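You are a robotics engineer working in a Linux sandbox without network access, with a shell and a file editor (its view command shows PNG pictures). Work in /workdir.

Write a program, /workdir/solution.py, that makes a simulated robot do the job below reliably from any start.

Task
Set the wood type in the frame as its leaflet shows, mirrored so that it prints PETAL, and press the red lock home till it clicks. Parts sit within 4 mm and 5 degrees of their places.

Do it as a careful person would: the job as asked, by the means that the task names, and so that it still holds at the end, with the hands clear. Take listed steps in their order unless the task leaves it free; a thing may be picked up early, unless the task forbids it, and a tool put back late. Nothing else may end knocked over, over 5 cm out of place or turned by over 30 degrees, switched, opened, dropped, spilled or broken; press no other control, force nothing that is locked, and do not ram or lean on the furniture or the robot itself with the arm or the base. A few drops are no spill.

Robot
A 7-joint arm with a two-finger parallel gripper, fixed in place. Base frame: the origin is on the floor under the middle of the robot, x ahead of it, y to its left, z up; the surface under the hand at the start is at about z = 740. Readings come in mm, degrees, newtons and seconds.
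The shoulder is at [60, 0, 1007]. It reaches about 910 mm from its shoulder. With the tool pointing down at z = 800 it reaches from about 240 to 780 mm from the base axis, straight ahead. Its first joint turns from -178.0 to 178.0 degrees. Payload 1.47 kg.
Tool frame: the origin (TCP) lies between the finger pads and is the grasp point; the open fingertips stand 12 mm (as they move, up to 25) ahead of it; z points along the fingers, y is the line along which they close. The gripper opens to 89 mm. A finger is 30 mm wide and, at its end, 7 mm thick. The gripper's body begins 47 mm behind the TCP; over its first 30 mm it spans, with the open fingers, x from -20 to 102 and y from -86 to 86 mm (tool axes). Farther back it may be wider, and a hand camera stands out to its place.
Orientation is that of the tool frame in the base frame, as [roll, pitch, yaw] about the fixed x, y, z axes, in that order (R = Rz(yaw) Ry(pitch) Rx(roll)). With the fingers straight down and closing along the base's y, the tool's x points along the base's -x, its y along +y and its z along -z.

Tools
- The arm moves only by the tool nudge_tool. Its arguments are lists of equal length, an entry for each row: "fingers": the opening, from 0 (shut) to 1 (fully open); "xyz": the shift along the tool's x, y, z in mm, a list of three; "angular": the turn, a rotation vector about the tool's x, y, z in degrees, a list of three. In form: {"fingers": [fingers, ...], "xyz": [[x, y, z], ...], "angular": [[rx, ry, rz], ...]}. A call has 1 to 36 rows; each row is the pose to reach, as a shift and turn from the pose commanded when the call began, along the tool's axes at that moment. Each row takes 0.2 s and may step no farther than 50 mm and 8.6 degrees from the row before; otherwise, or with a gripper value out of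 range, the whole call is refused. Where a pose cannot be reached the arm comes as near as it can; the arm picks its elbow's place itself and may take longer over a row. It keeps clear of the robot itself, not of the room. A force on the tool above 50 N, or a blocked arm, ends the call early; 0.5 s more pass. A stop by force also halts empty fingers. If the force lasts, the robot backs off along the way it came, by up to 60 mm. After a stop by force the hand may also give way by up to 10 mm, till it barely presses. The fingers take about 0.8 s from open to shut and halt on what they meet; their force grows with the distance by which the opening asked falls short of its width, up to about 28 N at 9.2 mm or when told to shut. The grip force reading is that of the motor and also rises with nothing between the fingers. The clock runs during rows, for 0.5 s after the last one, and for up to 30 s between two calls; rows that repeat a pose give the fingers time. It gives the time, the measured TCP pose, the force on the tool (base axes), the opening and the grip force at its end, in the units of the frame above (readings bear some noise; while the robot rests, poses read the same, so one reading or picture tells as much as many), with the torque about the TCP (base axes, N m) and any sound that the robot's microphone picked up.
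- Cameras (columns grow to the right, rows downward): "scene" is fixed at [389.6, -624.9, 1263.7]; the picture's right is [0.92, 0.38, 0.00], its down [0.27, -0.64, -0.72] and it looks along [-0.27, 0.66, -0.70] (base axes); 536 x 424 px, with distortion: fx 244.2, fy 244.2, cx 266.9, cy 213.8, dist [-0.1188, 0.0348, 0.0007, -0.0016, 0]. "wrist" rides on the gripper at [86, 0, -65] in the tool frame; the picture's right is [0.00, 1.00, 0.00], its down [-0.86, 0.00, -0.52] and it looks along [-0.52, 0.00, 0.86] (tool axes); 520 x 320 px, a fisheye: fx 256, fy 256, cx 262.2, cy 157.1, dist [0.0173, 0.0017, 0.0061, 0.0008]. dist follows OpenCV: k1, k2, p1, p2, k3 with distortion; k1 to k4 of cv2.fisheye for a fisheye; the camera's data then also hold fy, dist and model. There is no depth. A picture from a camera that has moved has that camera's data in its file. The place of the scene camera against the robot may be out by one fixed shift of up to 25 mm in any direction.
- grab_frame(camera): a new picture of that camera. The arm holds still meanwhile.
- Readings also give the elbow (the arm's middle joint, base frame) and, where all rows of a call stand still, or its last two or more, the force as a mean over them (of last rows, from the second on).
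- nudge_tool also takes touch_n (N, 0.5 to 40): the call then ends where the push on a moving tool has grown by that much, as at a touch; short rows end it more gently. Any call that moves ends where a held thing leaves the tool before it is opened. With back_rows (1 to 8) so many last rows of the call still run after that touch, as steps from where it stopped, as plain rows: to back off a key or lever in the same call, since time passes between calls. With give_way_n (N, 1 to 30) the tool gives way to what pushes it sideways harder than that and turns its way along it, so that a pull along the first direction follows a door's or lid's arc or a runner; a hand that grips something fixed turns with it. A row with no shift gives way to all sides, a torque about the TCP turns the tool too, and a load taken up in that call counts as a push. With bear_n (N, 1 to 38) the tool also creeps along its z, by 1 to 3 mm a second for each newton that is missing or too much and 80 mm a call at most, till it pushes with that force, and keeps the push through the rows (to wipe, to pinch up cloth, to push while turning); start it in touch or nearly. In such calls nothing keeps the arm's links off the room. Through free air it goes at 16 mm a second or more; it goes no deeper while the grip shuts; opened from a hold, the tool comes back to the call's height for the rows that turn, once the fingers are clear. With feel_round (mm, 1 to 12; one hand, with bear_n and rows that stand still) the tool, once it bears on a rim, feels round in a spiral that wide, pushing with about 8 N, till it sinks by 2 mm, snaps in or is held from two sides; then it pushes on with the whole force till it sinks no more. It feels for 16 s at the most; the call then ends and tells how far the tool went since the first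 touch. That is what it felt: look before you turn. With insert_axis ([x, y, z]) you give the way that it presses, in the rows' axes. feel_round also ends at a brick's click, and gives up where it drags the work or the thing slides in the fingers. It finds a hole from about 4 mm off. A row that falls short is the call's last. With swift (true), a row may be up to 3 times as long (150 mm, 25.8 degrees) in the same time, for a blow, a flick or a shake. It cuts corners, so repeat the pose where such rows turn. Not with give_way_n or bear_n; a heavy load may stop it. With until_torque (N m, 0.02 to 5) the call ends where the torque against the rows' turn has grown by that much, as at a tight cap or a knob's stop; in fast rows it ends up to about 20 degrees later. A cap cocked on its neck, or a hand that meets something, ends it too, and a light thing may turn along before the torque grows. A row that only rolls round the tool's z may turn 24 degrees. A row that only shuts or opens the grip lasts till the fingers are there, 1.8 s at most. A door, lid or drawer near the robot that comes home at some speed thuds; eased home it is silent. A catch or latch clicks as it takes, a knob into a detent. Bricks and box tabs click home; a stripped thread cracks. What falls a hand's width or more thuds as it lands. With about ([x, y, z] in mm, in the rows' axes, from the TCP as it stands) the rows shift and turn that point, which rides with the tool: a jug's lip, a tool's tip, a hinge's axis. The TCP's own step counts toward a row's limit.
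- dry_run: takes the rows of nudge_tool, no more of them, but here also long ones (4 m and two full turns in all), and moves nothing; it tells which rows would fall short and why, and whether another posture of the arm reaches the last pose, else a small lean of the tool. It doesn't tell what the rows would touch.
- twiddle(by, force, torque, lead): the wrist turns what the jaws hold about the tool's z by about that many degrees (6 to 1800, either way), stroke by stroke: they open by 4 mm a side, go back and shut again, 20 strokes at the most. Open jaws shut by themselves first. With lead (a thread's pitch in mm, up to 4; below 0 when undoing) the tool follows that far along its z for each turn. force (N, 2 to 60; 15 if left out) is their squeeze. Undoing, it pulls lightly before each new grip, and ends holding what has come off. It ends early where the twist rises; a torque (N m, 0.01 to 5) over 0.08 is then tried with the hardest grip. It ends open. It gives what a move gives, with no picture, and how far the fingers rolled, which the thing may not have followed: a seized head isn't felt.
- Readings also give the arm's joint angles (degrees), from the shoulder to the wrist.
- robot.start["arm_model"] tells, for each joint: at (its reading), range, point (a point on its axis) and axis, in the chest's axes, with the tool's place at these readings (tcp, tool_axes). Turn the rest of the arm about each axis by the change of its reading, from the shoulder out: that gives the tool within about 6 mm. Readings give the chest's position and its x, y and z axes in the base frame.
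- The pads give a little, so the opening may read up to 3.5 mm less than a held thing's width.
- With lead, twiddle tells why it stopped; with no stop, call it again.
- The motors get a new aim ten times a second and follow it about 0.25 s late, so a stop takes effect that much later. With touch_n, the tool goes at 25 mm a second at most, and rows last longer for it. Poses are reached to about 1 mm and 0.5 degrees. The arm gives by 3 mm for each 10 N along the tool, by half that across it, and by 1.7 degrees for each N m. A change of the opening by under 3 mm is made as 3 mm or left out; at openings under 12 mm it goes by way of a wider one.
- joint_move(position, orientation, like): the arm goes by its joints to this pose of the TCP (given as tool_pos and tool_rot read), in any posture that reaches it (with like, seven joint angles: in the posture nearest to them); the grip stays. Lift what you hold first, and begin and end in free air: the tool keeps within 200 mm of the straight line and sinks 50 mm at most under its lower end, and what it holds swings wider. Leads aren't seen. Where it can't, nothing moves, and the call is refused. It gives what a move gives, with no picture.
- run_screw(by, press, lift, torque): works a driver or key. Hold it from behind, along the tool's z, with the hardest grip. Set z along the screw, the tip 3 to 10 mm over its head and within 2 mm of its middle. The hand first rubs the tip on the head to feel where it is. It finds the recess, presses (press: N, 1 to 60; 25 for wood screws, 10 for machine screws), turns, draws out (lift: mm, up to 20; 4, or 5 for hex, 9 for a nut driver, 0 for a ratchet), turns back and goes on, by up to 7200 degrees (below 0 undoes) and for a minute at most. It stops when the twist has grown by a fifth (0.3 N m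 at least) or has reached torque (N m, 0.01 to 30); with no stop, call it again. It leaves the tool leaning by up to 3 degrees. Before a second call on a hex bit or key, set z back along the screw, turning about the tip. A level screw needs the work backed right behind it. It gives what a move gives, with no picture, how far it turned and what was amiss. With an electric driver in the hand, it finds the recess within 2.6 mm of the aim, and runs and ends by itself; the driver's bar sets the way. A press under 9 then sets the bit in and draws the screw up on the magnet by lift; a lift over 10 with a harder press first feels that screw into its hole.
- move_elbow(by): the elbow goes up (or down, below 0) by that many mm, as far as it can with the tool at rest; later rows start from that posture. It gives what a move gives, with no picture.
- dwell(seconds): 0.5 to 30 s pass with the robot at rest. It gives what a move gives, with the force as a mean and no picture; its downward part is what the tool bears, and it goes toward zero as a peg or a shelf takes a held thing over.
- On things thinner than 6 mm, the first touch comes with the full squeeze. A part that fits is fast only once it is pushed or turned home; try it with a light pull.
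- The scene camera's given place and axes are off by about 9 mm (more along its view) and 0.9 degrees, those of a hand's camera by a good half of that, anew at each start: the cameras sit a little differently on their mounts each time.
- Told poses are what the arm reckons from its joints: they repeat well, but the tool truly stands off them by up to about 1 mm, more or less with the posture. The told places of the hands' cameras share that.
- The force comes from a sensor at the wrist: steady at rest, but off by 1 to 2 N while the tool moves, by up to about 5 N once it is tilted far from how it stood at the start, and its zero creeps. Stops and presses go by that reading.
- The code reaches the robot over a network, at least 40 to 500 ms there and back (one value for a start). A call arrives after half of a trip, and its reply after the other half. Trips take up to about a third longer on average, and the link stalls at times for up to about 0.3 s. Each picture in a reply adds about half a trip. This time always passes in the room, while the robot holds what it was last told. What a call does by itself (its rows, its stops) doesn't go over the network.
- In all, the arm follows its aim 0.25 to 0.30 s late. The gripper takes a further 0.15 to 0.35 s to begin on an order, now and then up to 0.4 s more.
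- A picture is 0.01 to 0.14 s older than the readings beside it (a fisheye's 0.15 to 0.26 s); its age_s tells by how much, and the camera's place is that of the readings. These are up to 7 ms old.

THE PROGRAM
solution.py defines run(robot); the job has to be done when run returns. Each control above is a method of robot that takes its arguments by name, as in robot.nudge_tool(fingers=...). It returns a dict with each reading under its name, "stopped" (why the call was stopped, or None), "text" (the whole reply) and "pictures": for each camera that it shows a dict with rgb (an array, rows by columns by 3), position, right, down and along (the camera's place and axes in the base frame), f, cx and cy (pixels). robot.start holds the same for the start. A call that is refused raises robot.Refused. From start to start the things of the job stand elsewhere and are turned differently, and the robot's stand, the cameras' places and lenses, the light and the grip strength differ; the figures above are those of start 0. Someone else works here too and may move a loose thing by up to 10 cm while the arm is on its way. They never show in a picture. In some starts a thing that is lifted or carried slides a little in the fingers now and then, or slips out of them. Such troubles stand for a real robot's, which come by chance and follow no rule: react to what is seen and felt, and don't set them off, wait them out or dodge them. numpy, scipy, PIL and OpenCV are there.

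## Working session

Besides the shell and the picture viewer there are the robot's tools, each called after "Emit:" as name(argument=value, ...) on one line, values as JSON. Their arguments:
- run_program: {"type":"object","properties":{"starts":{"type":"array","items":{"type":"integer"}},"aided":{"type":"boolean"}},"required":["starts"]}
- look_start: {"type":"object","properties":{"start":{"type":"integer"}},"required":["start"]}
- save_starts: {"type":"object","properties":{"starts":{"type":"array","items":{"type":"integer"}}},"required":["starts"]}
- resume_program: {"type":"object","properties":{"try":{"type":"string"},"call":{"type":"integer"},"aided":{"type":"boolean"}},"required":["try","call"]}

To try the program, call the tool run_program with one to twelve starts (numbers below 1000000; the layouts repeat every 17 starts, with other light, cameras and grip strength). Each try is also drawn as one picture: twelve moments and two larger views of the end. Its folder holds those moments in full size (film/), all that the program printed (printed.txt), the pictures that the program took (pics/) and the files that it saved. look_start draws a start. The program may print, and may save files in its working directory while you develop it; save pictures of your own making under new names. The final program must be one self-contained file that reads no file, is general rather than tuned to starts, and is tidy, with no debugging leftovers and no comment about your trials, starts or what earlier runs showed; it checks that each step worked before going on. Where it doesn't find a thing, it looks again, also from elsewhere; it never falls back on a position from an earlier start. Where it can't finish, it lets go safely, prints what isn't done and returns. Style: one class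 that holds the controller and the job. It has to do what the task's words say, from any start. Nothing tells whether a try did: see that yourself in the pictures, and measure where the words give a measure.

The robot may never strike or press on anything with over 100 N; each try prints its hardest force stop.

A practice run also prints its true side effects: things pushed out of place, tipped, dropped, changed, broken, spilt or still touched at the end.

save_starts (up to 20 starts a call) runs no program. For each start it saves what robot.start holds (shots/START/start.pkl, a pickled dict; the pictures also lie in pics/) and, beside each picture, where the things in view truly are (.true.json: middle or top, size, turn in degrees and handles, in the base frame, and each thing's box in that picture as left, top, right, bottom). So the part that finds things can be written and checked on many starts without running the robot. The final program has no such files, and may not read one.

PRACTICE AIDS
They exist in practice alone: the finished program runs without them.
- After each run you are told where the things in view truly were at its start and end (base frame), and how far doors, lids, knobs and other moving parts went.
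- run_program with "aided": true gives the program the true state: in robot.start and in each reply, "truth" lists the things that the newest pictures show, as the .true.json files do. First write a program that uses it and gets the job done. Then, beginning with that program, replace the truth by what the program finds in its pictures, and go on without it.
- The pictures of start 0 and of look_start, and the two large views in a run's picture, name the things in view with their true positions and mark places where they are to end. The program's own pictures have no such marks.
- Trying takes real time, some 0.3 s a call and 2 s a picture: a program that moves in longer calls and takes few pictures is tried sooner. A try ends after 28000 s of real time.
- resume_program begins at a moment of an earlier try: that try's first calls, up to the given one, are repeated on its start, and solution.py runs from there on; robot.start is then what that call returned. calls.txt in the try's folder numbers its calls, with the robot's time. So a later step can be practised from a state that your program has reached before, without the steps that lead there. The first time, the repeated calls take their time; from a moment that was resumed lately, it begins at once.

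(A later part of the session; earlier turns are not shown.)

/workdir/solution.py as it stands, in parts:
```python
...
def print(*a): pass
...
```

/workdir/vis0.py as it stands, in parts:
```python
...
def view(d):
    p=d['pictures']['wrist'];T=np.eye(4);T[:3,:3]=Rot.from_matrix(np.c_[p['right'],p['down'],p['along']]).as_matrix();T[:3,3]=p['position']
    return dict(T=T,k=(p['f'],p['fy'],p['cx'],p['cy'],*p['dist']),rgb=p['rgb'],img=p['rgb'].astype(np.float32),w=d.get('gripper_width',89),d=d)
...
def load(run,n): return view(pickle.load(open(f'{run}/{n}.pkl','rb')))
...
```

```bash
mkdir -p /workdir/src && cd /workdir && cat > src/a_geom.py <<'E'
"""Sets a line of wood type in its frame, mirrored so that it prints PETAL, and locks it.

The hand camera surveys the table and is calibrated on the frame. Each part is then found by
fitting a model of its edges to the pictures, brought upright and within reach if need be,
measured in the fingers, set into the frame and checked there.

Lengths are in mm and angles in degrees; poses are 4 x 4 matrices. A part's x runs along the
line from the fern to the lock, its y toward the top of the letters, and its z up.
"""
from itertools import product
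from types import SimpleNamespace

import cv2
import numpy as np
from scipy.spatial import cKDTree
from scipy.spatial.transform import Rotation

# The line as the leaflet shows it, from left to right: name and width.
LINE = (("fern", 30.0), ("L", 19.0), ("A", 27.0), ("T", 24.0), ("E", 20.0), ("P", 22.0),
        ("tulip", 26.0))
BLOCK_DEPTH, BLOCK_HEIGHT, INK_HEIGHT = 34.0, 22.4, 23.3
BAR_SIZE, LOCK_SIZE = (187.6, 14.0, 16.0), (18.0, 34.0, 22.0)
BUTTON_RADIUS, BUTTON_HEIGHT = 5.2, 1.2

# The frame, whose origin lies on the table under its middle.
PLATE, WALLS, CHANNEL = (110.4, 44.5), (108.0, 38.0), (94.8, 25.1)
FLOOR, WALL_TOP = 10.0, 18.1
LOCK_MARK = (84.25, -7.5)
LINE_START, LINE_Y = -94.2, -7.2

BOARD_RIM = 9.0
LEAFLET_WIDTH, LEAFLET_LENGTH, LEAFLET_SLOPE = 420.0, 305.0, 60.0

# Outlines of the printing faces. The ornaments are symmetric and given by their right halves.
FERN = ((0, 13.7), (0.6, 13.4), (1.1, 12.2), (1.4, 8.4), (1.8, 8), (5.2, 9.1), (6.5, 8.7),
        (6.4, 7.8), (5.2, 6.4), (2.8, 4.9), (0.9, 4.4), (0.7, 2.8), (1.3, 2.4), (2.9, 3.8),
        (5.7, 4.8), (8.1, 4.7), (7.5, 3.4), (5.4, 1.5), (3.2, 0.2), (0.7, -0.6), (0.9, -2.6),
        (4.3, -0.5), (7.9, 0.6), (9.4, 0.4), (9.2, -0.5), (6, -3.2), (3.9, -4.4), (0.7, -5.3),
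        (0.9, -7.8), (4.5, -5.5), (7.7, -4), (9.3, -3.6), (10.9, -3.9), (10.7, -4.6),
        (7.7, -7.1), (4.7, -8.9), (0.7, -10.5), (0.6, -13.8))
TULIP = ((0, 13.9), (1.4, 13), (2.4, 11.6), (4.4, 12.6), (5.5, 12.5), (6.2, 11.8), (6.4, 10.2),
         (6.3, 8.6), (4.8, 4.8), (3.5, 2.9), (0.7, 0.1), (0.7, -5), (1.3, -8), (5.4, -4.1),
         (7, -3), (8.7, -2.5), (9.2, -3.4), (7.9, -6.5), (5.3, -9.9), (2.9, -12.1), (0, -14.1))


# ---------------------------------------------------------------- geometry

def pose(shift=(0, 0, 0), turn=(0, 0, 0)):
    """The pose with this origin and this rotation vector."""
    T = np.eye(4)
    T[:3, :3] = cv2.Rodrigues(np.radians(np.array(turn, float)))[0]
    T[:3, 3] = shift
    return T


def inverse(T):
    return np.linalg.inv(T)


def apply(T, points):
    return np.asarray(points, float) @ T[:3, :3].T + T[:3, 3]


def turn_of(T):
    return Rotation.from_matrix(T[:3, :3]).as_rotvec(degrees=True)


def norm(v):
    return np.linalg.norm(v, axis=-1)


def heading(v):
    return np.degrees(np.arctan2(v[1], v[0]))


def wrap(angle):
    return (angle + 180) % 360 - 180


def placed(T, origin):
    T = T.copy()
    T[:3, 3] = origin
    return T


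def raised(T, height):
    return pose((0, 0, height)) @ T


def facing(yaw, lean=0.0):
    """Fingers down, the camera looking along yaw; a negative lean lifts the camera."""
    return pose(turn=(0, 0, yaw)) @ pose(turn=(0, -lean, 0)) @ np.diag([-1.0, 1, -1, 1])


def yaw_of(tool):
    return heading(tool[:3, 1]) - 90


def up_axis(T):
    """Which of a pose's axes stands nearest to vertical, and its sign."""
    axis = int(np.argmax(np.abs(T[2, :3])))
    return axis, np.sign(T[2, axis])


def tilt_of(T):
    return np.degrees(np.arccos(min(1.0, np.abs(T[2, :3]).max())))


def levelled(T):
    axis, sign = up_axis(T)
    about = np.cross(sign * T[:3, axis], (0, 0, 1))
    return placed(pose(turn=about / (norm(about) + 1e-12) * tilt_of(T)) @ T, T[:3, 3])


def upright(T):
    return up_axis(T) == (2, 1)


def box(low, high):
    """A box between two corners, as the pose of its middle and its half sizes."""
    low, high = np.array(low, float), np.array(high, float)
    return pose((low + high) / 2), np.abs(high - low) / 2


def box_distance(T, half, points):
    """Signed distances of points from a box."""
    q = np.abs((points - T[:3, 3]) @ T[:3, :3]) - half
    return norm(np.maximum(q, 0)) + np.minimum(q.max(-1), 0)


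def box_surface(T, half, spacing):
    axes = [np.linspace(-h, h, int(2 * h / spacing) + 2) for h in half]
    points = np.stack(np.meshgrid(*axes), -1).reshape(-1, 3)
    return apply(T, points[(np.abs(points) > half - 1e-6).any(1)])


def hidden(eye, points, boxes):
    """Which points have one of the boxes between them and the eye."""
    result = np.zeros(len(points), bool)
    for T, half in boxes:
        start = (points - T[:3, 3]) @ T[:3, :3]
        way = (eye - T[:3, 3]) @ T[:3, :3] - start + 1e-9
        a, b = (-half - start) / way, (half - start) / way
        enter, leave = np.minimum(a, b).max(1), np.maximum(a, b).min(1)
        result |= (leave > np.maximum(enter, 0)) & (enter < 1)
    return result


# ---------------------------------------------------------------- the hand

def finger_reach(opening):
    """How far the fingertips stand ahead of the TCP."""
    return np.interp(opening, (0, 13, 22, 34, 44, 53, 71, 89),
                     (24.3, 25.2, 25.2, 24.7, 23.6, 22.3, 18.3, 12.4))


def finger_boxes(opening):
    tip, gap = finger_reach(opening), opening / 2
    return [box((-15, side * gap, tip - back), (15, side * (gap + thick), tip - front))
            for side in (-1, 1)
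            for thick, back, front in ((7, 20, 0), (13, 45, 18), (32, 75, 40))]


def hand_boxes(opening):
    span = 42 + opening / 2
    return finger_boxes(opening) + [
        box((-22, -span, -77), (32, span, -47)), box((60, -22, -105), (104, 22, -50)),
        box((-58, -62, -150), (60, 62, -77)), box((-50, -50, -290), (50, 50, -150))]


# ---------------------------------------------------------------- models of the things
# An edge sample is a row of: point, direction, the normals of the two faces that meet there,
# the way from dark to bright (or zeros where that isn't known), and a weight.

UP = np.array([0.0, 0.0, 1.0])


def edge(a, b, face, other, spacing, bright=(0, 0, 0), weight=1.0):
    a, b = np.array(a, float), np.array(b, float)
    count = max(1, int(norm(b - a) / spacing))
    margin = min(0.5, max(0.5 / count, 1.2 / norm(b - a)))
    points = a + np.linspace(margin, 1 - margin, count)[:, None] * (b - a)
    rest = np.r_[(b - a) / norm(b - a), face, other, bright, weight]
    return np.c_[points, np.tile(rest, (count, 1))]


def box_edges(half, spacing, weight=1.0):
    rows = []
    for i, s, t in product(range(3), (-1, 1), (-1, 1)):
        along, u, v = np.roll(np.eye(3), i, axis=0)
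        middle = (s * u + t * v) * half
        rows.append(edge(middle - along * half, middle + along * half, s * u, t * v,
                         min(spacing, half @ along / 3), weight=weight))
    return np.vstack(rows)


def ring_edges(half, z, wall, bright, spacing=4.0, weight=1.0, middle=(0, 0)):
    """A level rectangle. The signs wall and bright point outward (1), inward (-1) or nowhere."""
    rows = []
    for i, side in product((0, 1), (-1, 1)):
        out, along = side * np.eye(3)[i], np.eye(3)[1 - i] * half[1 - i]
        centre = np.r_[middle, z] + out * half[i]
        rows.append(edge(centre - along, centre + along, UP, wall * out if wall else UP,
                         spacing if i else spacing / 2, bright * out, weight))
    return np.vstack(rows)


def outline_edges(loop, z, dark_inside):
    loop = np.c_[loop, np.full(len(loop), z)]
    after = np.roll(loop, -1, axis=0)
    sense = np.sign(np.cross(loop, after)[:, 2].sum()) * (1 if dark_inside else -1)
    return np.vstack([edge(a, b, UP, UP, 1.2, sense * np.cross(b - a, UP) / norm(b - a))
                      for a, b in zip(loop, after) if norm(b - a) > 1.25])


def arc(middle, radius, start, end, count):
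    angles = np.radians(np.linspace(start, end, count))
    return [(middle[0] + radius * np.cos(a), middle[1] + radius * np.sin(a)) for a in angles]


def glyph(name):
    """The outline of a block's printing face, followed by the outlines of its holes."""
    def both_halves(right):
        return list(right) + [(-x, y) for x, y in right[::-1] if x]

    return {
        "fern": [both_halves(FERN)],
        "tulip": [both_halves(TULIP)],
        "L": [[(3.1, 13), (6.9, 13), (6.9, -13), (-6.9, -13), (-6.9, -9.2), (3.1, -9.2)]],
        "A": [both_halves([(2.2, 13), (10.6, -13), (6.6, -13), (4.7, -7)]),
              both_halves([(0, 7.4), (3.5, -3.4)])],
        "T": [both_halves([(10, 13), (10, 9.2), (1.9, 9.2), (1.9, -13)])],
        "E": [[(-8, 13), (8, 13), (8, -13), (-8, -13), (-8, -9.2), (4.2, -9.2), (4.2, -1.9),
               (-5, -1.9), (-5, 1.9), (4.2, 1.9), (4.2, 9.2), (-8, 9.2)]],
        "P": [arc((0, 5.1), 7.9, 90, 270, 13) + [(4.1, -2.8), (4.1, -13), (7.9, -13), (7.9, 13)],
              arc((0, 5.1), 4.1, 90, 270, 9) + [(4.1, 1), (4.1, 9.2)]],
    }[name]


def make_part(name, size, slot):
    """A loose part. Its slot is its place in the frame; its ink is a picture of its face."""
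    half = np.array(size) / 2
    part = SimpleNamespace(
        name=name, half=half, slot=pose((*slot, FLOOR + half[2])), pose=None, ink=None,
        boxes=[(np.eye(4), half)], cloud=box_surface(np.eye(4), half, 3.0),
        edges=box_edges(half - 0.15, 3.0), is_set=False, spot=None)
    if name in dict(LINE):
        outline, *holes = glyph(name)
        z = INK_HEIGHT - half[2]
        part.edges = np.vstack([box_edges(half - 0.1, 3.0, 0.3), outline_edges(outline, z, True)]
                               + [outline_edges(hole, z, False) for hole in holes])
        ink = np.full((481, 481), 255, np.uint8)
        cv2.fillPoly(ink, [np.round(np.array(loop) * 10 + 240).astype(np.int32)
                           for loop in (outline, *holes)], 0)
        part.ink = cv2.GaussianBlur(ink.astype(np.float32), (0, 0), 8)
    return part


def make_parts():
    """The parts in the order in which the leaflet sets them."""
    parts = [make_part("bar", BAR_SIZE, (0, CHANNEL[1] - BAR_SIZE[1] / 2))]
    x = LINE_START
    for name, width in LINE:
        parts.append(make_part(name, (width, BLOCK_DEPTH, BLOCK_HEIGHT), (x + width / 2, LINE_Y)))
        x += width
    return parts + [make_part("lock", LOCK_SIZE, (LOCK_MARK[0], LINE_Y))]


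def make_frame():
    (x, y), (cx, cy) = WALLS, CHANNEL
    walls = [box((-x, s * (cy + 0.8), FLOOR), (x, s * y, WALL_TOP)) for s in (-1, 1)]
    walls += [box((s * cx, -y, FLOOR), (s * x, y, WALL_TOP)) for s in (-1, 1)]
    boxes = walls + [box((-PLATE[0], -PLATE[1], 0), (*PLATE, FLOOR))]
    edges = np.vstack([
        ring_edges(PLATE, FLOOR - 0.5, 1, 0, weight=0.15), ring_edges(WALLS, WALL_TOP, 1, 1),
        ring_edges(WALLS, FLOOR, 0, 1), ring_edges((cx - 0.1, cy + 1), WALL_TOP, -1, -1),
        ring_edges((cx + 0.1, cy), FLOOR, 0, -1),
        ring_edges((7, 14.5), FLOOR + 0.2, 0, 0, 3.0, middle=LOCK_MARK)])
    return SimpleNamespace(name="frame", pose=None, boxes=boxes, edges=edges,
                           cloud=np.vstack([box_surface(*b, 5.0) for b in boxes]))


def make_leaflet():
    """The leaning leaflet; its origin is the middle of its lower edge."""
    middle, half = box((-LEAFLET_WIDTH / 2, 0, -2), (LEAFLET_WIDTH / 2, LEAFLET_LENGTH, 0))
    sheet = (pose(turn=(LEAFLET_SLOPE, 0, 0)) @ middle, half)
    foot = box((-LEAFLET_WIDTH / 2, 0, 0), (LEAFLET_WIDTH / 2, 195, 4))
    return SimpleNamespace(name="leaflet", pose=None, boxes=[sheet, foot],
                           cloud=box_surface(*sheet, 12.0))


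def solids(thing, T, grow=0.0):
    return [(T @ middle, half + grow) for middle, half in thing.boxes]


E
cat > src/b_vision.py <<'E'
# ---------------------------------------------------------------- pictures

def camera_pose(picture):
    T = pose(picture["position"])
    T[:3, :3] = Rotation.from_matrix(
        np.c_[picture["right"], picture["down"], picture["along"]]).as_matrix()
    return T


def make_view(picture, camera, tool, opening):
    image = np.asarray(picture["rgb"], np.float32)
    steps = norm(cv2.blur(image[:, 1:] - image[:, :-1], (1, 3)))
    return SimpleNamespace(
        image=image, camera=camera, tool=tool, grain=max(1.0, float(np.median(steps))),
        focus=np.array([picture["f"], picture.get("fy", picture["f"])]),
        centre=np.array([picture["cx"], picture["cy"]]), dist=np.array(picture["dist"]),
        fingers=[(tool @ T, half + 2.0) for T, half in finger_boxes(opening)], glyphs=None)


def project(view, points):
    q = (points - view.camera[:3, 3]) @ view.camera[:3, :3]
    radius = np.hypot(q[..., 0], q[..., 1]) + 1e-9
    angle = np.arctan2(radius, q[..., 2])
    bent = angle * np.polyval(np.r_[view.dist[::-1], 1], angle ** 2)
    return q[..., :2] * (bent / radius)[..., None] * view.focus + view.centre


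def visible(view, points, blockers=()):
    """Which points lie well inside the picture, hidden by neither fingers nor blockers."""
    flat = points.reshape(-1, 3)
    uv = project(view, flat)
    rows, columns = view.image.shape[:2]
    seen = ((uv > 4) & (uv < (columns - 5, rows - 24))).all(1)
    seen &= norm((uv - view.centre) / view.focus) < 1.05
    seen[seen] = ~hidden(view.camera[:3, 3], flat[seen], view.fingers + list(blockers))
    return seen.reshape(points.shape[:-1])


def sample(image, uv):
    """The picture's colours at a two-dimensional array of places."""
    uv = uv.astype(np.float32)
    return cv2.remap(image, uv[..., 0], uv[..., 1], cv2.INTER_CUBIC,
                     borderMode=cv2.BORDER_REPLICATE)


def log_colours(view, points):
    return np.log(np.maximum(sample(view.image, project(view, points)), 0) + 8)


def grid(low, high, z, step):
    x, y = np.meshgrid(np.arange(low[0], high[0], step), np.arange(low[1], high[1], step))
    return np.dstack([x, y, np.full(x.shape, z)])


def mosaic(views, points, blockers=()):
    """Log colours of a level grid, mostly from the nearest views, and where any view sees it."""
    total, weights = np.zeros(points.shape), np.zeros(points.shape[:2])
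    for view in views:
        weight = visible(view, points, blockers) * (250 / norm(points - view.camera[:3, 3])) ** 10
        total += log_colours(view, points) * weight[..., None]
        weights += weight
    seen = weights > 0
    colours = total / (weights[..., None] + 1e-30)
    colours[~seen] = np.median(colours[seen], axis=0) if seen.any() else 0
    return colours.astype(np.float32), seen


def yellowness(colours):
    return colours @ np.float32([0.5, 0.5, -1])


def redness(colours):
    return colours @ np.float32([1, -2, 1])


def correlation(a, b):
    a, b = a - a.mean(), b - b.mean()
    return float(a @ b / (norm(a) * norm(b) + 1e-9))


# ---------------------------------------------------------------- fitting edges

def edge_offsets(thing, T, view, blockers, radius):
    """Seeks the visible edges of a thing within a radius (pixels) of where pose T puts them.

    Returns for each sample its point, how its offset changes as the point moves, the offset,
    the sample's weight and how clear the edge is there.
    """
    eye, rows = view.camera[:3, 3], thing.edges
    points = apply(T, rows[:, :3])
    along, face, other, bright = (rows[:, i:i + 3] @ T[:3, :3].T for i in (3, 6, 9, 12))
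    sight = (eye - points) / norm(eye - points)[:, None]
    facing_1, facing_2 = (face * sight).sum(1), (other * sight).sum(1)
    keep = np.maximum(facing_1, facing_2) > 0.12
    keep[keep] = visible(view, points[keep], solids(thing, T, -0.5) + blockers)
    crease = (np.minimum(facing_1, facing_2) > 0) & ((face * other).sum(1) < 0.5)
    bright[crease] = 0
    points, along, bright, weight = points[keep], along[keep], bright[keep], rows[keep, 15]
    if len(points) < 3:
        return points[:0], points[:0], weight[:0], weight[:0], weight[:0]

    uv = project(view, points)
    slopes = np.stack([(project(view, points + d) - uv) * 100 for d in np.eye(3) / 100], -1)
    tangent = np.einsum("nij,nj->ni", slopes, along)
    tangent /= norm(tangent)[:, None]
    normal = tangent[:, ::-1] * (-1, 1)
    gain = np.einsum("ni,nij->nj", normal, slopes)
    sign = np.sign((gain * bright).sum(1))

    pairs = cKDTree(uv).query_pairs(5.0, output_type="ndarray")
    i, j = pairs.T
    apart = np.abs(((uv[i] - uv[j]) * normal[i]).sum(1))
    crowded = (np.abs((normal[i] * normal[j]).sum(1)) > 0.95) & (apart > 0.8) & (apart < 2.4)
    weight[pairs[crowded].ravel()] *= 0.25

    steps = np.arange(-radius - 1, radius + 1.01, 0.5)
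    line = uv[:, None] + steps[:, None] * normal[:, None]
    profile = sum(sample(view.image, line + k * tangent[:, None]) for k in (-1, 0, 1)) / 3
    change = profile[:, 2:] - profile[:, :-2]
    strength = norm(change) * (change.sum(2) * sign[:, None] >= 0)
    left, middle, right = strength[:, :-2], strength[:, 1:-1], strength[:, 2:]
    merit = ((middle > left) & (middle >= right)) * np.minimum(middle, 25)
    merit = merit * np.exp(-(steps[2:-2] / radius) ** 2)
    best = np.arange(len(uv)), merit.argmax(1)
    bend = np.minimum(left[best] - 2 * middle[best] + right[best], -1e-6)
    offset = steps[2:-2][best[1]] + np.clip(0.25 * (left[best] - right[best]) / bend, -0.5, 0.5)
    clear = (merit[best] > 0) * np.clip(middle[best] / (view.grain * 2 + 3) - 0.5, 0, 1)
    return points, gain, offset, weight, clear


def fit(thing, guess, views, sigma, blockers=(), radius=5, axes=np.eye(3), mount=False):
    """Fits a thing's edges to the views; sigma is the doubt about the guess, along the axes.

    Returns the pose, the share of the visible edges that were found in place, and the weight
    of those found. With mount, the camera's place on the hand is fitted too, and is returned
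    as a correction.
    """
    stiffness = np.diag(1 / np.r_[sigma, [5.0] * 3 + [0.7] * 3 if mount else [1e-4] * 6] ** 2)
    x, degree = np.zeros(12), np.pi / 180

    def state():
        turned = pose(turn=axes @ x[3:6]) @ guess
        return placed(turned, guess[:3, 3] + axes @ x[:3]), pose(x[6:9], x[9:])

    for reach in [r for r in (14, 12, 10, 8, 6, 5, 4, 3, 3) if r <= radius] + [2, 2, 1.5]:
        T, correction = state()
        matrix, vector, found, shown = stiffness.copy(), -stiffness @ x, 0.0, 1e-6
        for view in views:
            view = SimpleNamespace(**{**vars(view), "camera": view.camera @ correction})
            points, gain, offset, weight, clear = edge_offsets(thing, T, view, list(blockers), reach)
            eye, camera_axes = view.camera[:3, 3], view.camera[:3, :3]
            jacobian = np.c_[gain @ axes, np.cross(points - T[:3, 3], gain) @ axes * degree,
                             -gain @ camera_axes,
                             -np.cross(points - eye, gain) @ camera_axes * degree]
            trust = 2.0 * weight * clear / (1 + (offset / (0.25 * reach)) ** 2)
            matrix += jacobian.T @ (jacobian * trust[:, None])
            vector += jacobian.T @ (trust * offset)
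            found += (weight * clear * (np.abs(offset) < 0.8)).sum()
            shown += weight.sum()
        x += np.linalg.solve(matrix, vector)
    T, correction = state()
    return SimpleNamespace(pose=T, share=found / shown, found=found, correction=correction)


# ---------------------------------------------------------------- recognising things

def match_pattern(channels, points, step, pattern, size, angles, count=3):
    """The best places of a level pattern in a mosaic, as (score, pose).

    pattern(x, y) gives what each channel should show, and where that counts.
    """
    offsets = np.arange(-(size // step), size // step + 1) * step
    x, y = np.meshgrid(offsets, offsets)
    pad = len(offsets) // 2
    padded = [cv2.copyMakeBorder(c - np.median(c), *[pad] * 4, cv2.BORDER_CONSTANT)
              for c in channels]
    best, best_angle = np.full(points.shape[:2], -1.0), np.zeros(points.shape[:2])
    for angle in angles:
        c, s = np.cos(np.radians(angle)), np.sin(np.radians(angle))
        shapes, mask = pattern(c * x + s * y, c * y - s * x)
        window, score = np.float32(mask / mask.sum()), 0
        for image, shape in zip(padded, shapes):
            shape = (shape - shape[mask].mean()) / shape[mask].std() * window
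            mean, square, both = (cv2.matchTemplate(a, np.float32(b), cv2.TM_CCORR) for a, b
                                  in ((image, window), (image ** 2, window), (image, shape)))
            score = score + both / np.sqrt(np.maximum(square - mean ** 2, 0) + 0.04 ** 2)
        score = score / len(channels)
        best_angle[score > best] = angle
        best = np.maximum(best, score)
    results = []
    for _ in range(count):
        at = np.unravel_index(best.argmax(), best.shape)
        results.append((best[at], pose(points[at], (0, 0, best_angle[at]))))
        best[norm(points - points[at]) < 25] = -1
    return results


def within(x, y, half):
    return (np.abs(x) < half[0]) & (np.abs(y) < half[1])


def frame_pattern(x, y):
    walls = within(x, y, WALLS) & ~within(x, y, CHANNEL)
    return (-1.0 * walls, -1.0 * within(x, y, PLATE)), within(x, y, np.add(PLATE, 16))


def leaflet_pattern(x, y):
    half = LEAFLET_WIDTH / 2
    sheet = (y > 0) & (np.abs(x) < half)
    ends = within(np.abs(x) - half, y - 15, (45, 15))
    return (-1.0 * sheet,), within(x, y, (half, 14)) | ends


def bar_pattern(x, y):
    half = np.array(BAR_SIZE) / 2 + (0, 1)
    return (-1.0 * within(x, y, half),), within(x, y, half + 12)


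def glyph_bank(blocks, step=1.25, size=16):
    """Templates of the blocks' faces at all turns, for find_glyphs."""
    x, y = np.meshgrid(*[np.arange(-size, size + 1) * step] * 2)
    labels, shapes, masks = [], [], []
    for block, angle in product(blocks, np.arange(0, 360, 7.5)):
        c, s = np.cos(np.radians(angle)), np.sin(np.radians(angle))
        u, v = c * x + s * y, c * y - s * x
        mask = within(u, v, block.half - 1).ravel()
        shape = sample(block.ink, np.dstack([u, v]) * 10 + 240).ravel()
        shape = (shape - shape[mask].mean()) / shape[mask].std()
        labels.append((block.name, angle))
        masks.append(mask / mask.sum())
        shapes.append(shape * masks[-1])
    return SimpleNamespace(step=step, size=size, labels=labels,
                           shapes=np.float32(shapes).T, masks=np.float32(masks).T)


def find_glyphs(view, bank, z, blockers):
    """The printing faces that a view shows at about height z, as (score, name, face pose)."""
    eye, size = view.camera[:3, 3], bank.size
    span = min(330.0, 2.0 * (eye[2] - z))
    points = grid(eye - span, eye + span, z, bank.step)
    light = log_colours(view, points)[..., :2].mean(2)
    disc = cv2.getStructuringElement(cv2.MORPH_ELLIPSE, (15, 15))
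    inked = cv2.morphologyEx(cv2.GaussianBlur(light, (0, 0), 0.7), cv2.MORPH_BLACKHAT, disc)
    inked = cv2.GaussianBlur(inked, (0, 0), 5)
    likely = (inked > 0.07) & (inked > 0.55 * cv2.dilate(inked, disc))
    likely &= norm(points[..., :2] - eye[:2]) < span - (size + 1) * bank.step
    likely[likely] = visible(view, points[likely], blockers)
    rows, columns = np.nonzero(likely)
    windows = np.lib.stride_tricks.sliding_window_view(np.exp(light - 5), (2 * size + 1,) * 2)
    patches = windows[rows - size, columns - size].reshape(len(rows), len(bank.masks))
    mean = patches @ bank.masks
    spread = np.maximum(patches ** 2 @ bank.masks - mean ** 2, 0) + (0.06 * mean) ** 2
    scores = patches @ bank.shapes / np.sqrt(spread)
    best, places, found = scores.max(1), points[rows, columns], []
    while len(best) and best.max() > 0.6:
        i = best.argmax()
        name, angle = bank.labels[scores[i].argmax()]
        found.append((float(best[i]), name, pose(places[i], (0, 0, angle))))
        best[norm(places - places[i]) < 15] = 0
    return found


def face_points(half_x, half_y, z):
    return grid((-half_x, -half_y), (half_x + 0.01, half_y + 0.01), z, 0.5)


def face_shown(view, T, points, blockers):
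    """Which of these points on the top face of a part a view shows, if it shows most of them."""
    sight = view.camera[:3, 3] - points.mean((0, 1))
    seen = visible(view, points, blockers)
    return seen if sight @ T[:3, 2] > 0.3 * norm(sight) and seen.mean() > 0.5 else None


def ink_match(block, T, views, blockers):
    """How well the best view shows a block's glyph where pose T puts it."""
    face = face_points(*block.half[:2] - 1.2, INK_HEIGHT - block.half[2])
    expected, points, best = sample(block.ink, face[..., :2] * 10 + 240), apply(T, face), 0.0
    for view in views:
        seen = face_shown(view, T, points, blockers)
        if seen is not None:
            light = np.exp(log_colours(view, points)[..., :2].mean(2))
            best = max(best, correlation(light[seen], expected[seen]))
    return best


def button_contrast(lock, T, views, blockers):
    """For each view of the lock's top face, how much less red its middle is than the rest."""
    face = face_points(5, 14, lock.half[2] + BUTTON_HEIGHT)
    button, rest = norm(face[..., :2]) < 3, np.abs(face[..., 1]) > 9
    points, results = apply(T, face), []
    for view in views:
        seen = face_shown(view, T, points, blockers)
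        if seen is not None and (seen & button).any() and (seen & rest).any():
            red = redness(log_colours(view, points))
            results.append(1 - np.median(red[seen & button])
                           / max(0.3, np.median(red[seen & rest])))
    return results


E
cat > t6.py <<'E'
import glob,pickle,time,json,sys
exec(open('src/a_geom.py').read()+open('src/b_vision.py').read())
np.set_printoptions(precision=1,suppress=True,linewidth=170)
NAMES={'type frame':'frame','fern ornament block':'fern','tulip ornament block':'tulip','spacing bar':'bar','red spring lock':'lock','type setting leaflet':'leaflet',**{f'letter {c.lower()} block':c for c in 'PETAL'}}
def truth(s):
    T={}
    for c in('scene','wrist'):
        for t in json.load(open(f'shots/{s%17}/pics/000_{c}.true.json'))['things']:
            if t['name'] in NAMES: T[NAMES[t['name']]]=t
    return T
MOUNT=pose((86,0,-65))@pose(turn=(0,-31.1,0))@pose(turn=(0,0,90))
parts=make_parts();frame=make_frame();leaf=make_leaflet();bank=glyph_bank(parts[1:8])
for r in sorted(glob.glob('runs/00[67]_start*'),key=lambda s:int(s.split('start')[1])):
    s=int(r.split('start')[1]);tr=truth(s);V=[];t0=time.time()
    for d in pickle.load(open(r+'/survey.pkl','rb')):
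        p=d['pictures']['wrist'];c=camera_pose(p);V.append(make_view(p,c,c@inverse(MOUNT),89))
    pts=grid((300,-560),(980,560),742,4);col,seen=mosaic(V,pts)
    L=match_pattern([yellowness(col)],pts,4,leaflet_pattern,260,np.arange(-130,-49,2.))
    pts=grid((300,-560),(900,560),755,4);col,seen=mosaic(V,pts,solids(leaf,L[0][1]))
    F=match_pattern([col.mean(2),yellowness(col)],pts,4,frame_pattern,144,np.arange(0,180,5.))
    f=fit(frame,placed(F[0][1],[*F[0][1][:2,3],740]),V,[10,10,3,.01,.01,5],solids(leaf,L[0][1]),8)
    e=lambda n,T:(np.r_[T[:2,3]-tr[n]['centre'][:2],(heading(T[:3,0])-tr[n]['yaw']+90)%180-90])
    bl=solids(leaf,L[0][1])+solids(frame,f.pose,3)
    pts=grid((250,-600),(900,600),755,3);col,seen=mosaic(V,pts,bl)
    B=match_pattern([col.mean(2)],pts,3,bar_pattern,111,np.arange(0,180,3.))
    print(s,'leaf %.2f %.2f'%(L[0][0],L[1][0]),L[0][1][:2,3],round(heading(L[0][1][:3,0])),'frame %.2f %.2f'%(F[0][0],F[2][0]),e('frame',F[0][1]),e('frame',f.pose),'%.2f'%f.share,'bar %.2f %.2f'%(B[0][0],B[2][0]),e('bar',B[0][1]),'%.0fs'%(time.time()-t0))
    G=[g for v in V for g in find_glyphs(v,bank,766,bl)];out=''
    for n,w in LINE:
        good=[g[0] for g in G if g[1]==n and norm(g[2][:2,3]-tr[n]['centre'][:2])<22];bad=[g[0] for g in G if g[1]==n and norm(g[2][:2,3]-tr[n]['centre'][:2])>=22]
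        out+=' %s %d/%d/%d'%(n,len(good),100*max(good+[0]),100*max(bad+[0]))
    print('    ',out,'%.0fs'%(time.time()-t0),'grain %.1f'%V[8].grain)
E
python3 t6.py
```

```text
Traceback (most recent call last):
  File "/workdir/t6.py", line 25, in <module>
    B=match_pattern([col.mean(2)],pts,3,bar_pattern,111,np.arange(0,180,3.))
  File "<string>", line 475, in match_pattern
  File "<string>", line 510, in bar_pattern
ValueError: operands could not be broadcast together with shapes (3,) (2,) 
```

```bash
cd /workdir && ls -la . src && cat src/a_geom.py
```

```text
.:
total 20572
drwxr-xr-x  7 agent agent     4096 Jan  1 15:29 .
drwxr-xr-x 22 root  root      4096 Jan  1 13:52 ..
-rw-r--r--  1 agent agent      256 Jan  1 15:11 C14.npy
-rw-r--r--  1 agent agent 20983973 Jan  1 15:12 G.pkl
-rw-r--r--  1 agent agent     2736 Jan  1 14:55 base.py
drwxr-xr-x  2 agent agent     4096 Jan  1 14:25 pics
drwxr-xr-x 23 agent agent     4096 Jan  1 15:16 runs
drwxr-xr-x 19 agent agent     4096 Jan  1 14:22 shots
-rw-r--r--  1 agent agent     3308 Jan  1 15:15 solution.py
drwxr-xr-x  2 agent agent     4096 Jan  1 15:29 src
drwxr-xr-x  3 agent agent     4096 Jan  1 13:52 start0
-rw-r--r--  1 agent agent      313 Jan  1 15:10 t1.py
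-rw-r--r--  1 agent agent     2786 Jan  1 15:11 t2.py
-rw-r--r--  1 agent agent     2826 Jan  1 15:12 t3.py
-rw-r--r--  1 agent agent     1110 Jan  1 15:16 t4.py
-rw-r--r--  1 agent agent     1982 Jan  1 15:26 t5.py
-rw-r--r--  1 agent agent     2413 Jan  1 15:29 t6.py
-rw-r--r--  1 agent agent     1195 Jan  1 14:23 tab.py
-rw-r--r--  1 agent agent     2636 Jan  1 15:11 vis0.py

src:
total 36
drwxr-xr-x 2 agent agent  4096 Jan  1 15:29 .
drwxr-xr-x 7 agent agent  4096 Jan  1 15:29 ..
-rw-r--r-- 1 agent agent 11725 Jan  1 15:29 a_geom.py
-rw-r--r-- 1 agent agent 13769 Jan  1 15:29 b_vision.py
"""Sets a line of wood type in its frame, mirrored so that it prints PETAL, and locks it.

The hand camera surveys the table and is calibrated on the frame. Each part is then found by
fitting a model of its edges to the pictures, brought upright and within reach if need be,
measured in the fingers, set into the frame and checked there.

Lengths are in mm and angles in degrees; poses are 4 x 4 matrices. A part's x runs along the
line from the fern to the lock, its y toward the top of the letters, and its z up.
"""
from itertools import product
from types import SimpleNamespace

import cv2
import numpy as np
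from scipy.spatial import cKDTree
from scipy.spatial.transform import Rotation

# The line as the leaflet shows it, from left to right: name and width.
LINE = (("fern", 30.0), ("L", 19.0), ("A", 27.0), ("T", 24.0), ("E", 20.0), ("P", 22.0),
        ("tulip", 26.0))
BLOCK_DEPTH, BLOCK_HEIGHT, INK_HEIGHT = 34.0, 22.4, 23.3
BAR_SIZE, LOCK_SIZE = (187.6, 14.0, 16.0), (18.0, 34.0, 22.0)
BUTTON_RADIUS, BUTTON_HEIGHT = 5.2, 1.2

# The frame, whose origin lies on the table under its middle.
PLATE, WALLS, CHANNEL = (110.4, 44.5), (108.0, 38.0), (94.8, 25.1)
FLOOR, WALL_TOP = 10.0, 18.1
LOCK_MARK = (84.25, -7.5)
LINE_START, LINE_Y = -94.2, -7.2

BOARD_RIM = 9.0
LEAFLET_WIDTH, LEAFLET_LENGTH, LEAFLET_SLOPE = 420.0, 305.0, 60.0

# Outlines of the printing faces. The ornaments are symmetric and given by their right halves.
FERN = ((0, 13.7), (0.6, 13.4), (1.1, 12.2), (1.4, 8.4), (1.8, 8), (5.2, 9.1), (6.5, 8.7),
        (6.4, 7.8), (5.2, 6.4), (2.8, 4.9), (0.9, 4.4), (0.7, 2.8), (1.3, 2.4), (2.9, 3.8),
        (5.7, 4.8), (8.1, 4.7), (7.5, 3.4), (5.4, 1.5), (3.2, 0.2), (0.7, -0.6), (0.9, -2.6),
        (4.3, -0.5), (7.9, 0.6), (9.4, 0.4), (9.2, -0.5), (6, -3.2), (3.9, -4.4), (0.7, -5.3),
        (0.9, -7.8), (4.5, -5.5), (7.7, -4), (9.3, -3.6), (10.9, -3.9), (10.7, -4.6),
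        (7.7, -7.1), (4.7, -8.9), (0.7, -10.5), (0.6, -13.8))
TULIP = ((0, 13.9), (1.4, 13), (2.4, 11.6), (4.4, 12.6), (5.5, 12.5), (6.2, 11.8), (6.4, 10.2),
         (6.3, 8.6), (4.8, 4.8), (3.5, 2.9), (0.7, 0.1), (0.7, -5), (1.3, -8), (5.4, -4.1),
         (7, -3), (8.7, -2.5), (9.2, -3.4), (7.9, -6.5), (5.3, -9.9), (2.9, -12.1), (0, -14.1))


# ---------------------------------------------------------------- geometry

def pose(shift=(0, 0, 0), turn=(0, 0, 0)):
    """The pose with this origin and this rotation vector."""
    T = np.eye(4)
    T[:3, :3] = cv2.Rodrigues(np.radians(np.array(turn, float)))[0]
    T[:3, 3] = shift
    return T


def inverse(T):
    return np.linalg.inv(T)


def apply(T, points):
    return np.asarray(points, float) @ T[:3, :3].T + T[:3, 3]


def turn_of(T):
    return Rotation.from_matrix(T[:3, :3]).as_rotvec(degrees=True)


def norm(v):
    return np.linalg.norm(v, axis=-1)


def heading(v):
    return np.degrees(np.arctan2(v[1], v[0]))


def wrap(angle):
    return (angle + 180) % 360 - 180


def placed(T, origin):
    T = T.copy()
    T[:3, 3] = origin
    return T


def raised(T, height):
    return pose((0, 0, height)) @ T


def facing(yaw, lean=0.0):
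    """Fingers down, the camera looking along yaw; a negative lean lifts the camera."""
    return pose(turn=(0, 0, yaw)) @ pose(turn=(0, -lean, 0)) @ np.diag([-1.0, 1, -1, 1])


def yaw_of(tool):
    return heading(tool[:3, 1]) - 90


def up_axis(T):
    """Which of a pose's axes stands nearest to vertical, and its sign."""
    axis = int(np.argmax(np.abs(T[2, :3])))
    return axis, np.sign(T[2, axis])


def tilt_of(T):
    return np.degrees(np.arccos(min(1.0, np.abs(T[2, :3]).max())))


def levelled(T):
    axis, sign = up_axis(T)
    about = np.cross(sign * T[:3, axis], (0, 0, 1))
    return placed(pose(turn=about / (norm(about) + 1e-12) * tilt_of(T)) @ T, T[:3, 3])


def upright(T):
    return up_axis(T) == (2, 1)


def box(low, high):
    """A box between two corners, as the pose of its middle and its half sizes."""
    low, high = np.array(low, float), np.array(high, float)
    return pose((low + high) / 2), np.abs(high - low) / 2


def box_distance(T, half, points):
    """Signed distances of points from a box."""
    q = np.abs((points - T[:3, 3]) @ T[:3, :3]) - half
    return norm(np.maximum(q, 0)) + np.minimum(q.max(-1), 0)


def box_surface(T, half, spacing):
    axes = [np.linspace(-h, h, int(2 * h / spacing) + 2) for h in half]
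    points = np.stack(np.meshgrid(*axes), -1).reshape(-1, 3)
    return apply(T, points[(np.abs(points) > half - 1e-6).any(1)])


def hidden(eye, points, boxes):
    """Which points have one of the boxes between them and the eye."""
    result = np.zeros(len(points), bool)
    for T, half in boxes:
        start = (points - T[:3, 3]) @ T[:3, :3]
        way = (eye - T[:3, 3]) @ T[:3, :3] - start + 1e-9
        a, b = (-half - start) / way, (half - start) / way
        enter, leave = np.minimum(a, b).max(1), np.maximum(a, b).min(1)
        result |= (leave > np.maximum(enter, 0)) & (enter < 1)
    return result


# ---------------------------------------------------------------- the hand

def finger_reach(opening):
    """How far the fingertips stand ahead of the TCP."""
    return np.interp(opening, (0, 13, 22, 34, 44, 53, 71, 89),
                     (24.3, 25.2, 25.2, 24.7, 23.6, 22.3, 18.3, 12.4))


def finger_boxes(opening):
    tip, gap = finger_reach(opening), opening / 2
    return [box((-15, side * gap, tip - back), (15, side * (gap + thick), tip - front))
            for side in (-1, 1)
            for thick, back, front in ((7, 20, 0), (13, 45, 18), (32, 75, 40))]


def hand_boxes(opening):
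    span = 42 + opening / 2
    return finger_boxes(opening) + [
        box((-22, -span, -77), (32, span, -47)), box((60, -22, -105), (104, 22, -50)),
        box((-58, -62, -150), (60, 62, -77)), box((-50, -50, -290), (50, 50, -150))]


# ---------------------------------------------------------------- models of the things
# An edge sample is a row of: point, direction, the normals of the two faces that meet there,
# the way from dark to bright (or zeros where that isn't known), and a weight.

UP = np.array([0.0, 0.0, 1.0])


def edge(a, b, face, other, spacing, bright=(0, 0, 0), weight=1.0):
    a, b = np.array(a, float), np.array(b, float)
    count = max(1, int(norm(b - a) / spacing))
    margin = min(0.5, max(0.5 / count, 1.2 / norm(b - a)))
    points = a + np.linspace(margin, 1 - margin, count)[:, None] * (b - a)
    rest = np.r_[(b - a) / norm(b - a), face, other, bright, weight]
    return np.c_[points, np.tile(rest, (count, 1))]


def box_edges(half, spacing, weight=1.0):
    rows = []
    for i, s, t in product(range(3), (-1, 1), (-1, 1)):
        along, u, v = np.roll(np.eye(3), i, axis=0)
        middle = (s * u + t * v) * half
        rows.append(edge(middle - along * half, middle + along * half, s * u, t * v,
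                         min(spacing, half @ along / 3), weight=weight))
    return np.vstack(rows)


def ring_edges(half, z, wall, bright, spacing=4.0, weight=1.0, middle=(0, 0)):
    """A level rectangle. The signs wall and bright point outward (1), inward (-1) or nowhere."""
    rows = []
    for i, side in product((0, 1), (-1, 1)):
        out, along = side * np.eye(3)[i], np.eye(3)[1 - i] * half[1 - i]
        centre = np.r_[middle, z] + out * half[i]
        rows.append(edge(centre - along, centre + along, UP, wall * out if wall else UP,
                         spacing if i else spacing / 2, bright * out, weight))
    return np.vstack(rows)


def outline_edges(loop, z, dark_inside):
    loop = np.c_[loop, np.full(len(loop), z)]
    after = np.roll(loop, -1, axis=0)
    sense = np.sign(np.cross(loop, after)[:, 2].sum()) * (1 if dark_inside else -1)
    return np.vstack([edge(a, b, UP, UP, 1.2, sense * np.cross(b - a, UP) / norm(b - a))
                      for a, b in zip(loop, after) if norm(b - a) > 1.25])


def arc(middle, radius, start, end, count):
    angles = np.radians(np.linspace(start, end, count))
    return [(middle[0] + radius * np.cos(a), middle[1] + radius * np.sin(a)) for a in angles]


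def glyph(name):
    """The outline of a block's printing face, followed by the outlines of its holes."""
    def both_halves(right):
        return list(right) + [(-x, y) for x, y in right[::-1] if x]

    return {
        "fern": [both_halves(FERN)],
        "tulip": [both_halves(TULIP)],
        "L": [[(3.1, 13), (6.9, 13), (6.9, -13), (-6.9, -13), (-6.9, -9.2), (3.1, -9.2)]],
        "A": [both_halves([(2.2, 13), (10.6, -13), (6.6, -13), (4.7, -7)]),
              both_halves([(0, 7.4), (3.5, -3.4)])],
        "T": [both_halves([(10, 13), (10, 9.2), (1.9, 9.2), (1.9, -13)])],
        "E": [[(-8, 13), (8, 13), (8, -13), (-8, -13), (-8, -9.2), (4.2, -9.2), (4.2, -1.9),
               (-5, -1.9), (-5, 1.9), (4.2, 1.9), (4.2, 9.2), (-8, 9.2)]],
        "P": [arc((0, 5.1), 7.9, 90, 270, 13) + [(4.1, -2.8), (4.1, -13), (7.9, -13), (7.9, 13)],
              arc((0, 5.1), 4.1, 90, 270, 9) + [(4.1, 1), (4.1, 9.2)]],
    }[name]


def make_part(name, size, slot):
    """A loose part. Its slot is its place in the frame; its ink is a picture of its face."""
    half = np.array(size) / 2
    part = SimpleNamespace(
        name=name, half=half, slot=pose((*slot, FLOOR + half[2])), pose=None, ink=None,
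        boxes=[(np.eye(4), half)], cloud=box_surface(np.eye(4), half, 3.0),
        edges=box_edges(half - 0.15, 3.0), is_set=False, spot=None)
    if name in dict(LINE):
        outline, *holes = glyph(name)
        z = INK_HEIGHT - half[2]
        part.edges = np.vstack([box_edges(half - 0.1, 3.0, 0.3), outline_edges(outline, z, True)]
                               + [outline_edges(hole, z, False) for hole in holes])
        ink = np.full((481, 481), 255, np.uint8)
        cv2.fillPoly(ink, [np.round(np.array(loop) * 10 + 240).astype(np.int32)
                           for loop in (outline, *holes)], 0)
        part.ink = cv2.GaussianBlur(ink.astype(np.float32), (0, 0), 8)
    return part


def make_parts():
    """The parts in the order in which the leaflet sets them."""
    parts = [make_part("bar", BAR_SIZE, (0, CHANNEL[1] - BAR_SIZE[1] / 2))]
    x = LINE_START
    for name, width in LINE:
        parts.append(make_part(name, (width, BLOCK_DEPTH, BLOCK_HEIGHT), (x + width / 2, LINE_Y)))
        x += width
    return parts + [make_part("lock", LOCK_SIZE, (LOCK_MARK[0], LINE_Y))]


def make_frame():
    (x, y), (cx, cy) = WALLS, CHANNEL
    walls = [box((-x, s * (cy + 0.8), FLOOR), (x, s * y, WALL_TOP)) for s in (-1, 1)]
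    walls += [box((s * cx, -y, FLOOR), (s * x, y, WALL_TOP)) for s in (-1, 1)]
    boxes = walls + [box((-PLATE[0], -PLATE[1], 0), (*PLATE, FLOOR))]
    edges = np.vstack([
        ring_edges(PLATE, FLOOR - 0.5, 1, 0, weight=0.15), ring_edges(WALLS, WALL_TOP, 1, 1),
        ring_edges(WALLS, FLOOR, 0, 1), ring_edges((cx - 0.1, cy + 1), WALL_TOP, -1, -1),
        ring_edges((cx + 0.1, cy), FLOOR, 0, -1),
        ring_edges((7, 14.5), FLOOR + 0.2, 0, 0, 3.0, middle=LOCK_MARK)])
    return SimpleNamespace(name="frame", pose=None, boxes=boxes, edges=edges,
                           cloud=np.vstack([box_surface(*b, 5.0) for b in boxes]))


def make_leaflet():
    """The leaning leaflet; its origin is the middle of its lower edge."""
    middle, half = box((-LEAFLET_WIDTH / 2, 0, -2), (LEAFLET_WIDTH / 2, LEAFLET_LENGTH, 0))
    sheet = (pose(turn=(LEAFLET_SLOPE, 0, 0)) @ middle, half)
    foot = box((-LEAFLET_WIDTH / 2, 0, 0), (LEAFLET_WIDTH / 2, 195, 4))
    return SimpleNamespace(name="leaflet", pose=None, boxes=[sheet, foot],
                           cloud=box_surface(*sheet, 12.0))


def solids(thing, T, grow=0.0):
    return [(T @ middle, half + grow) for middle, half in thing.boxes]
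```

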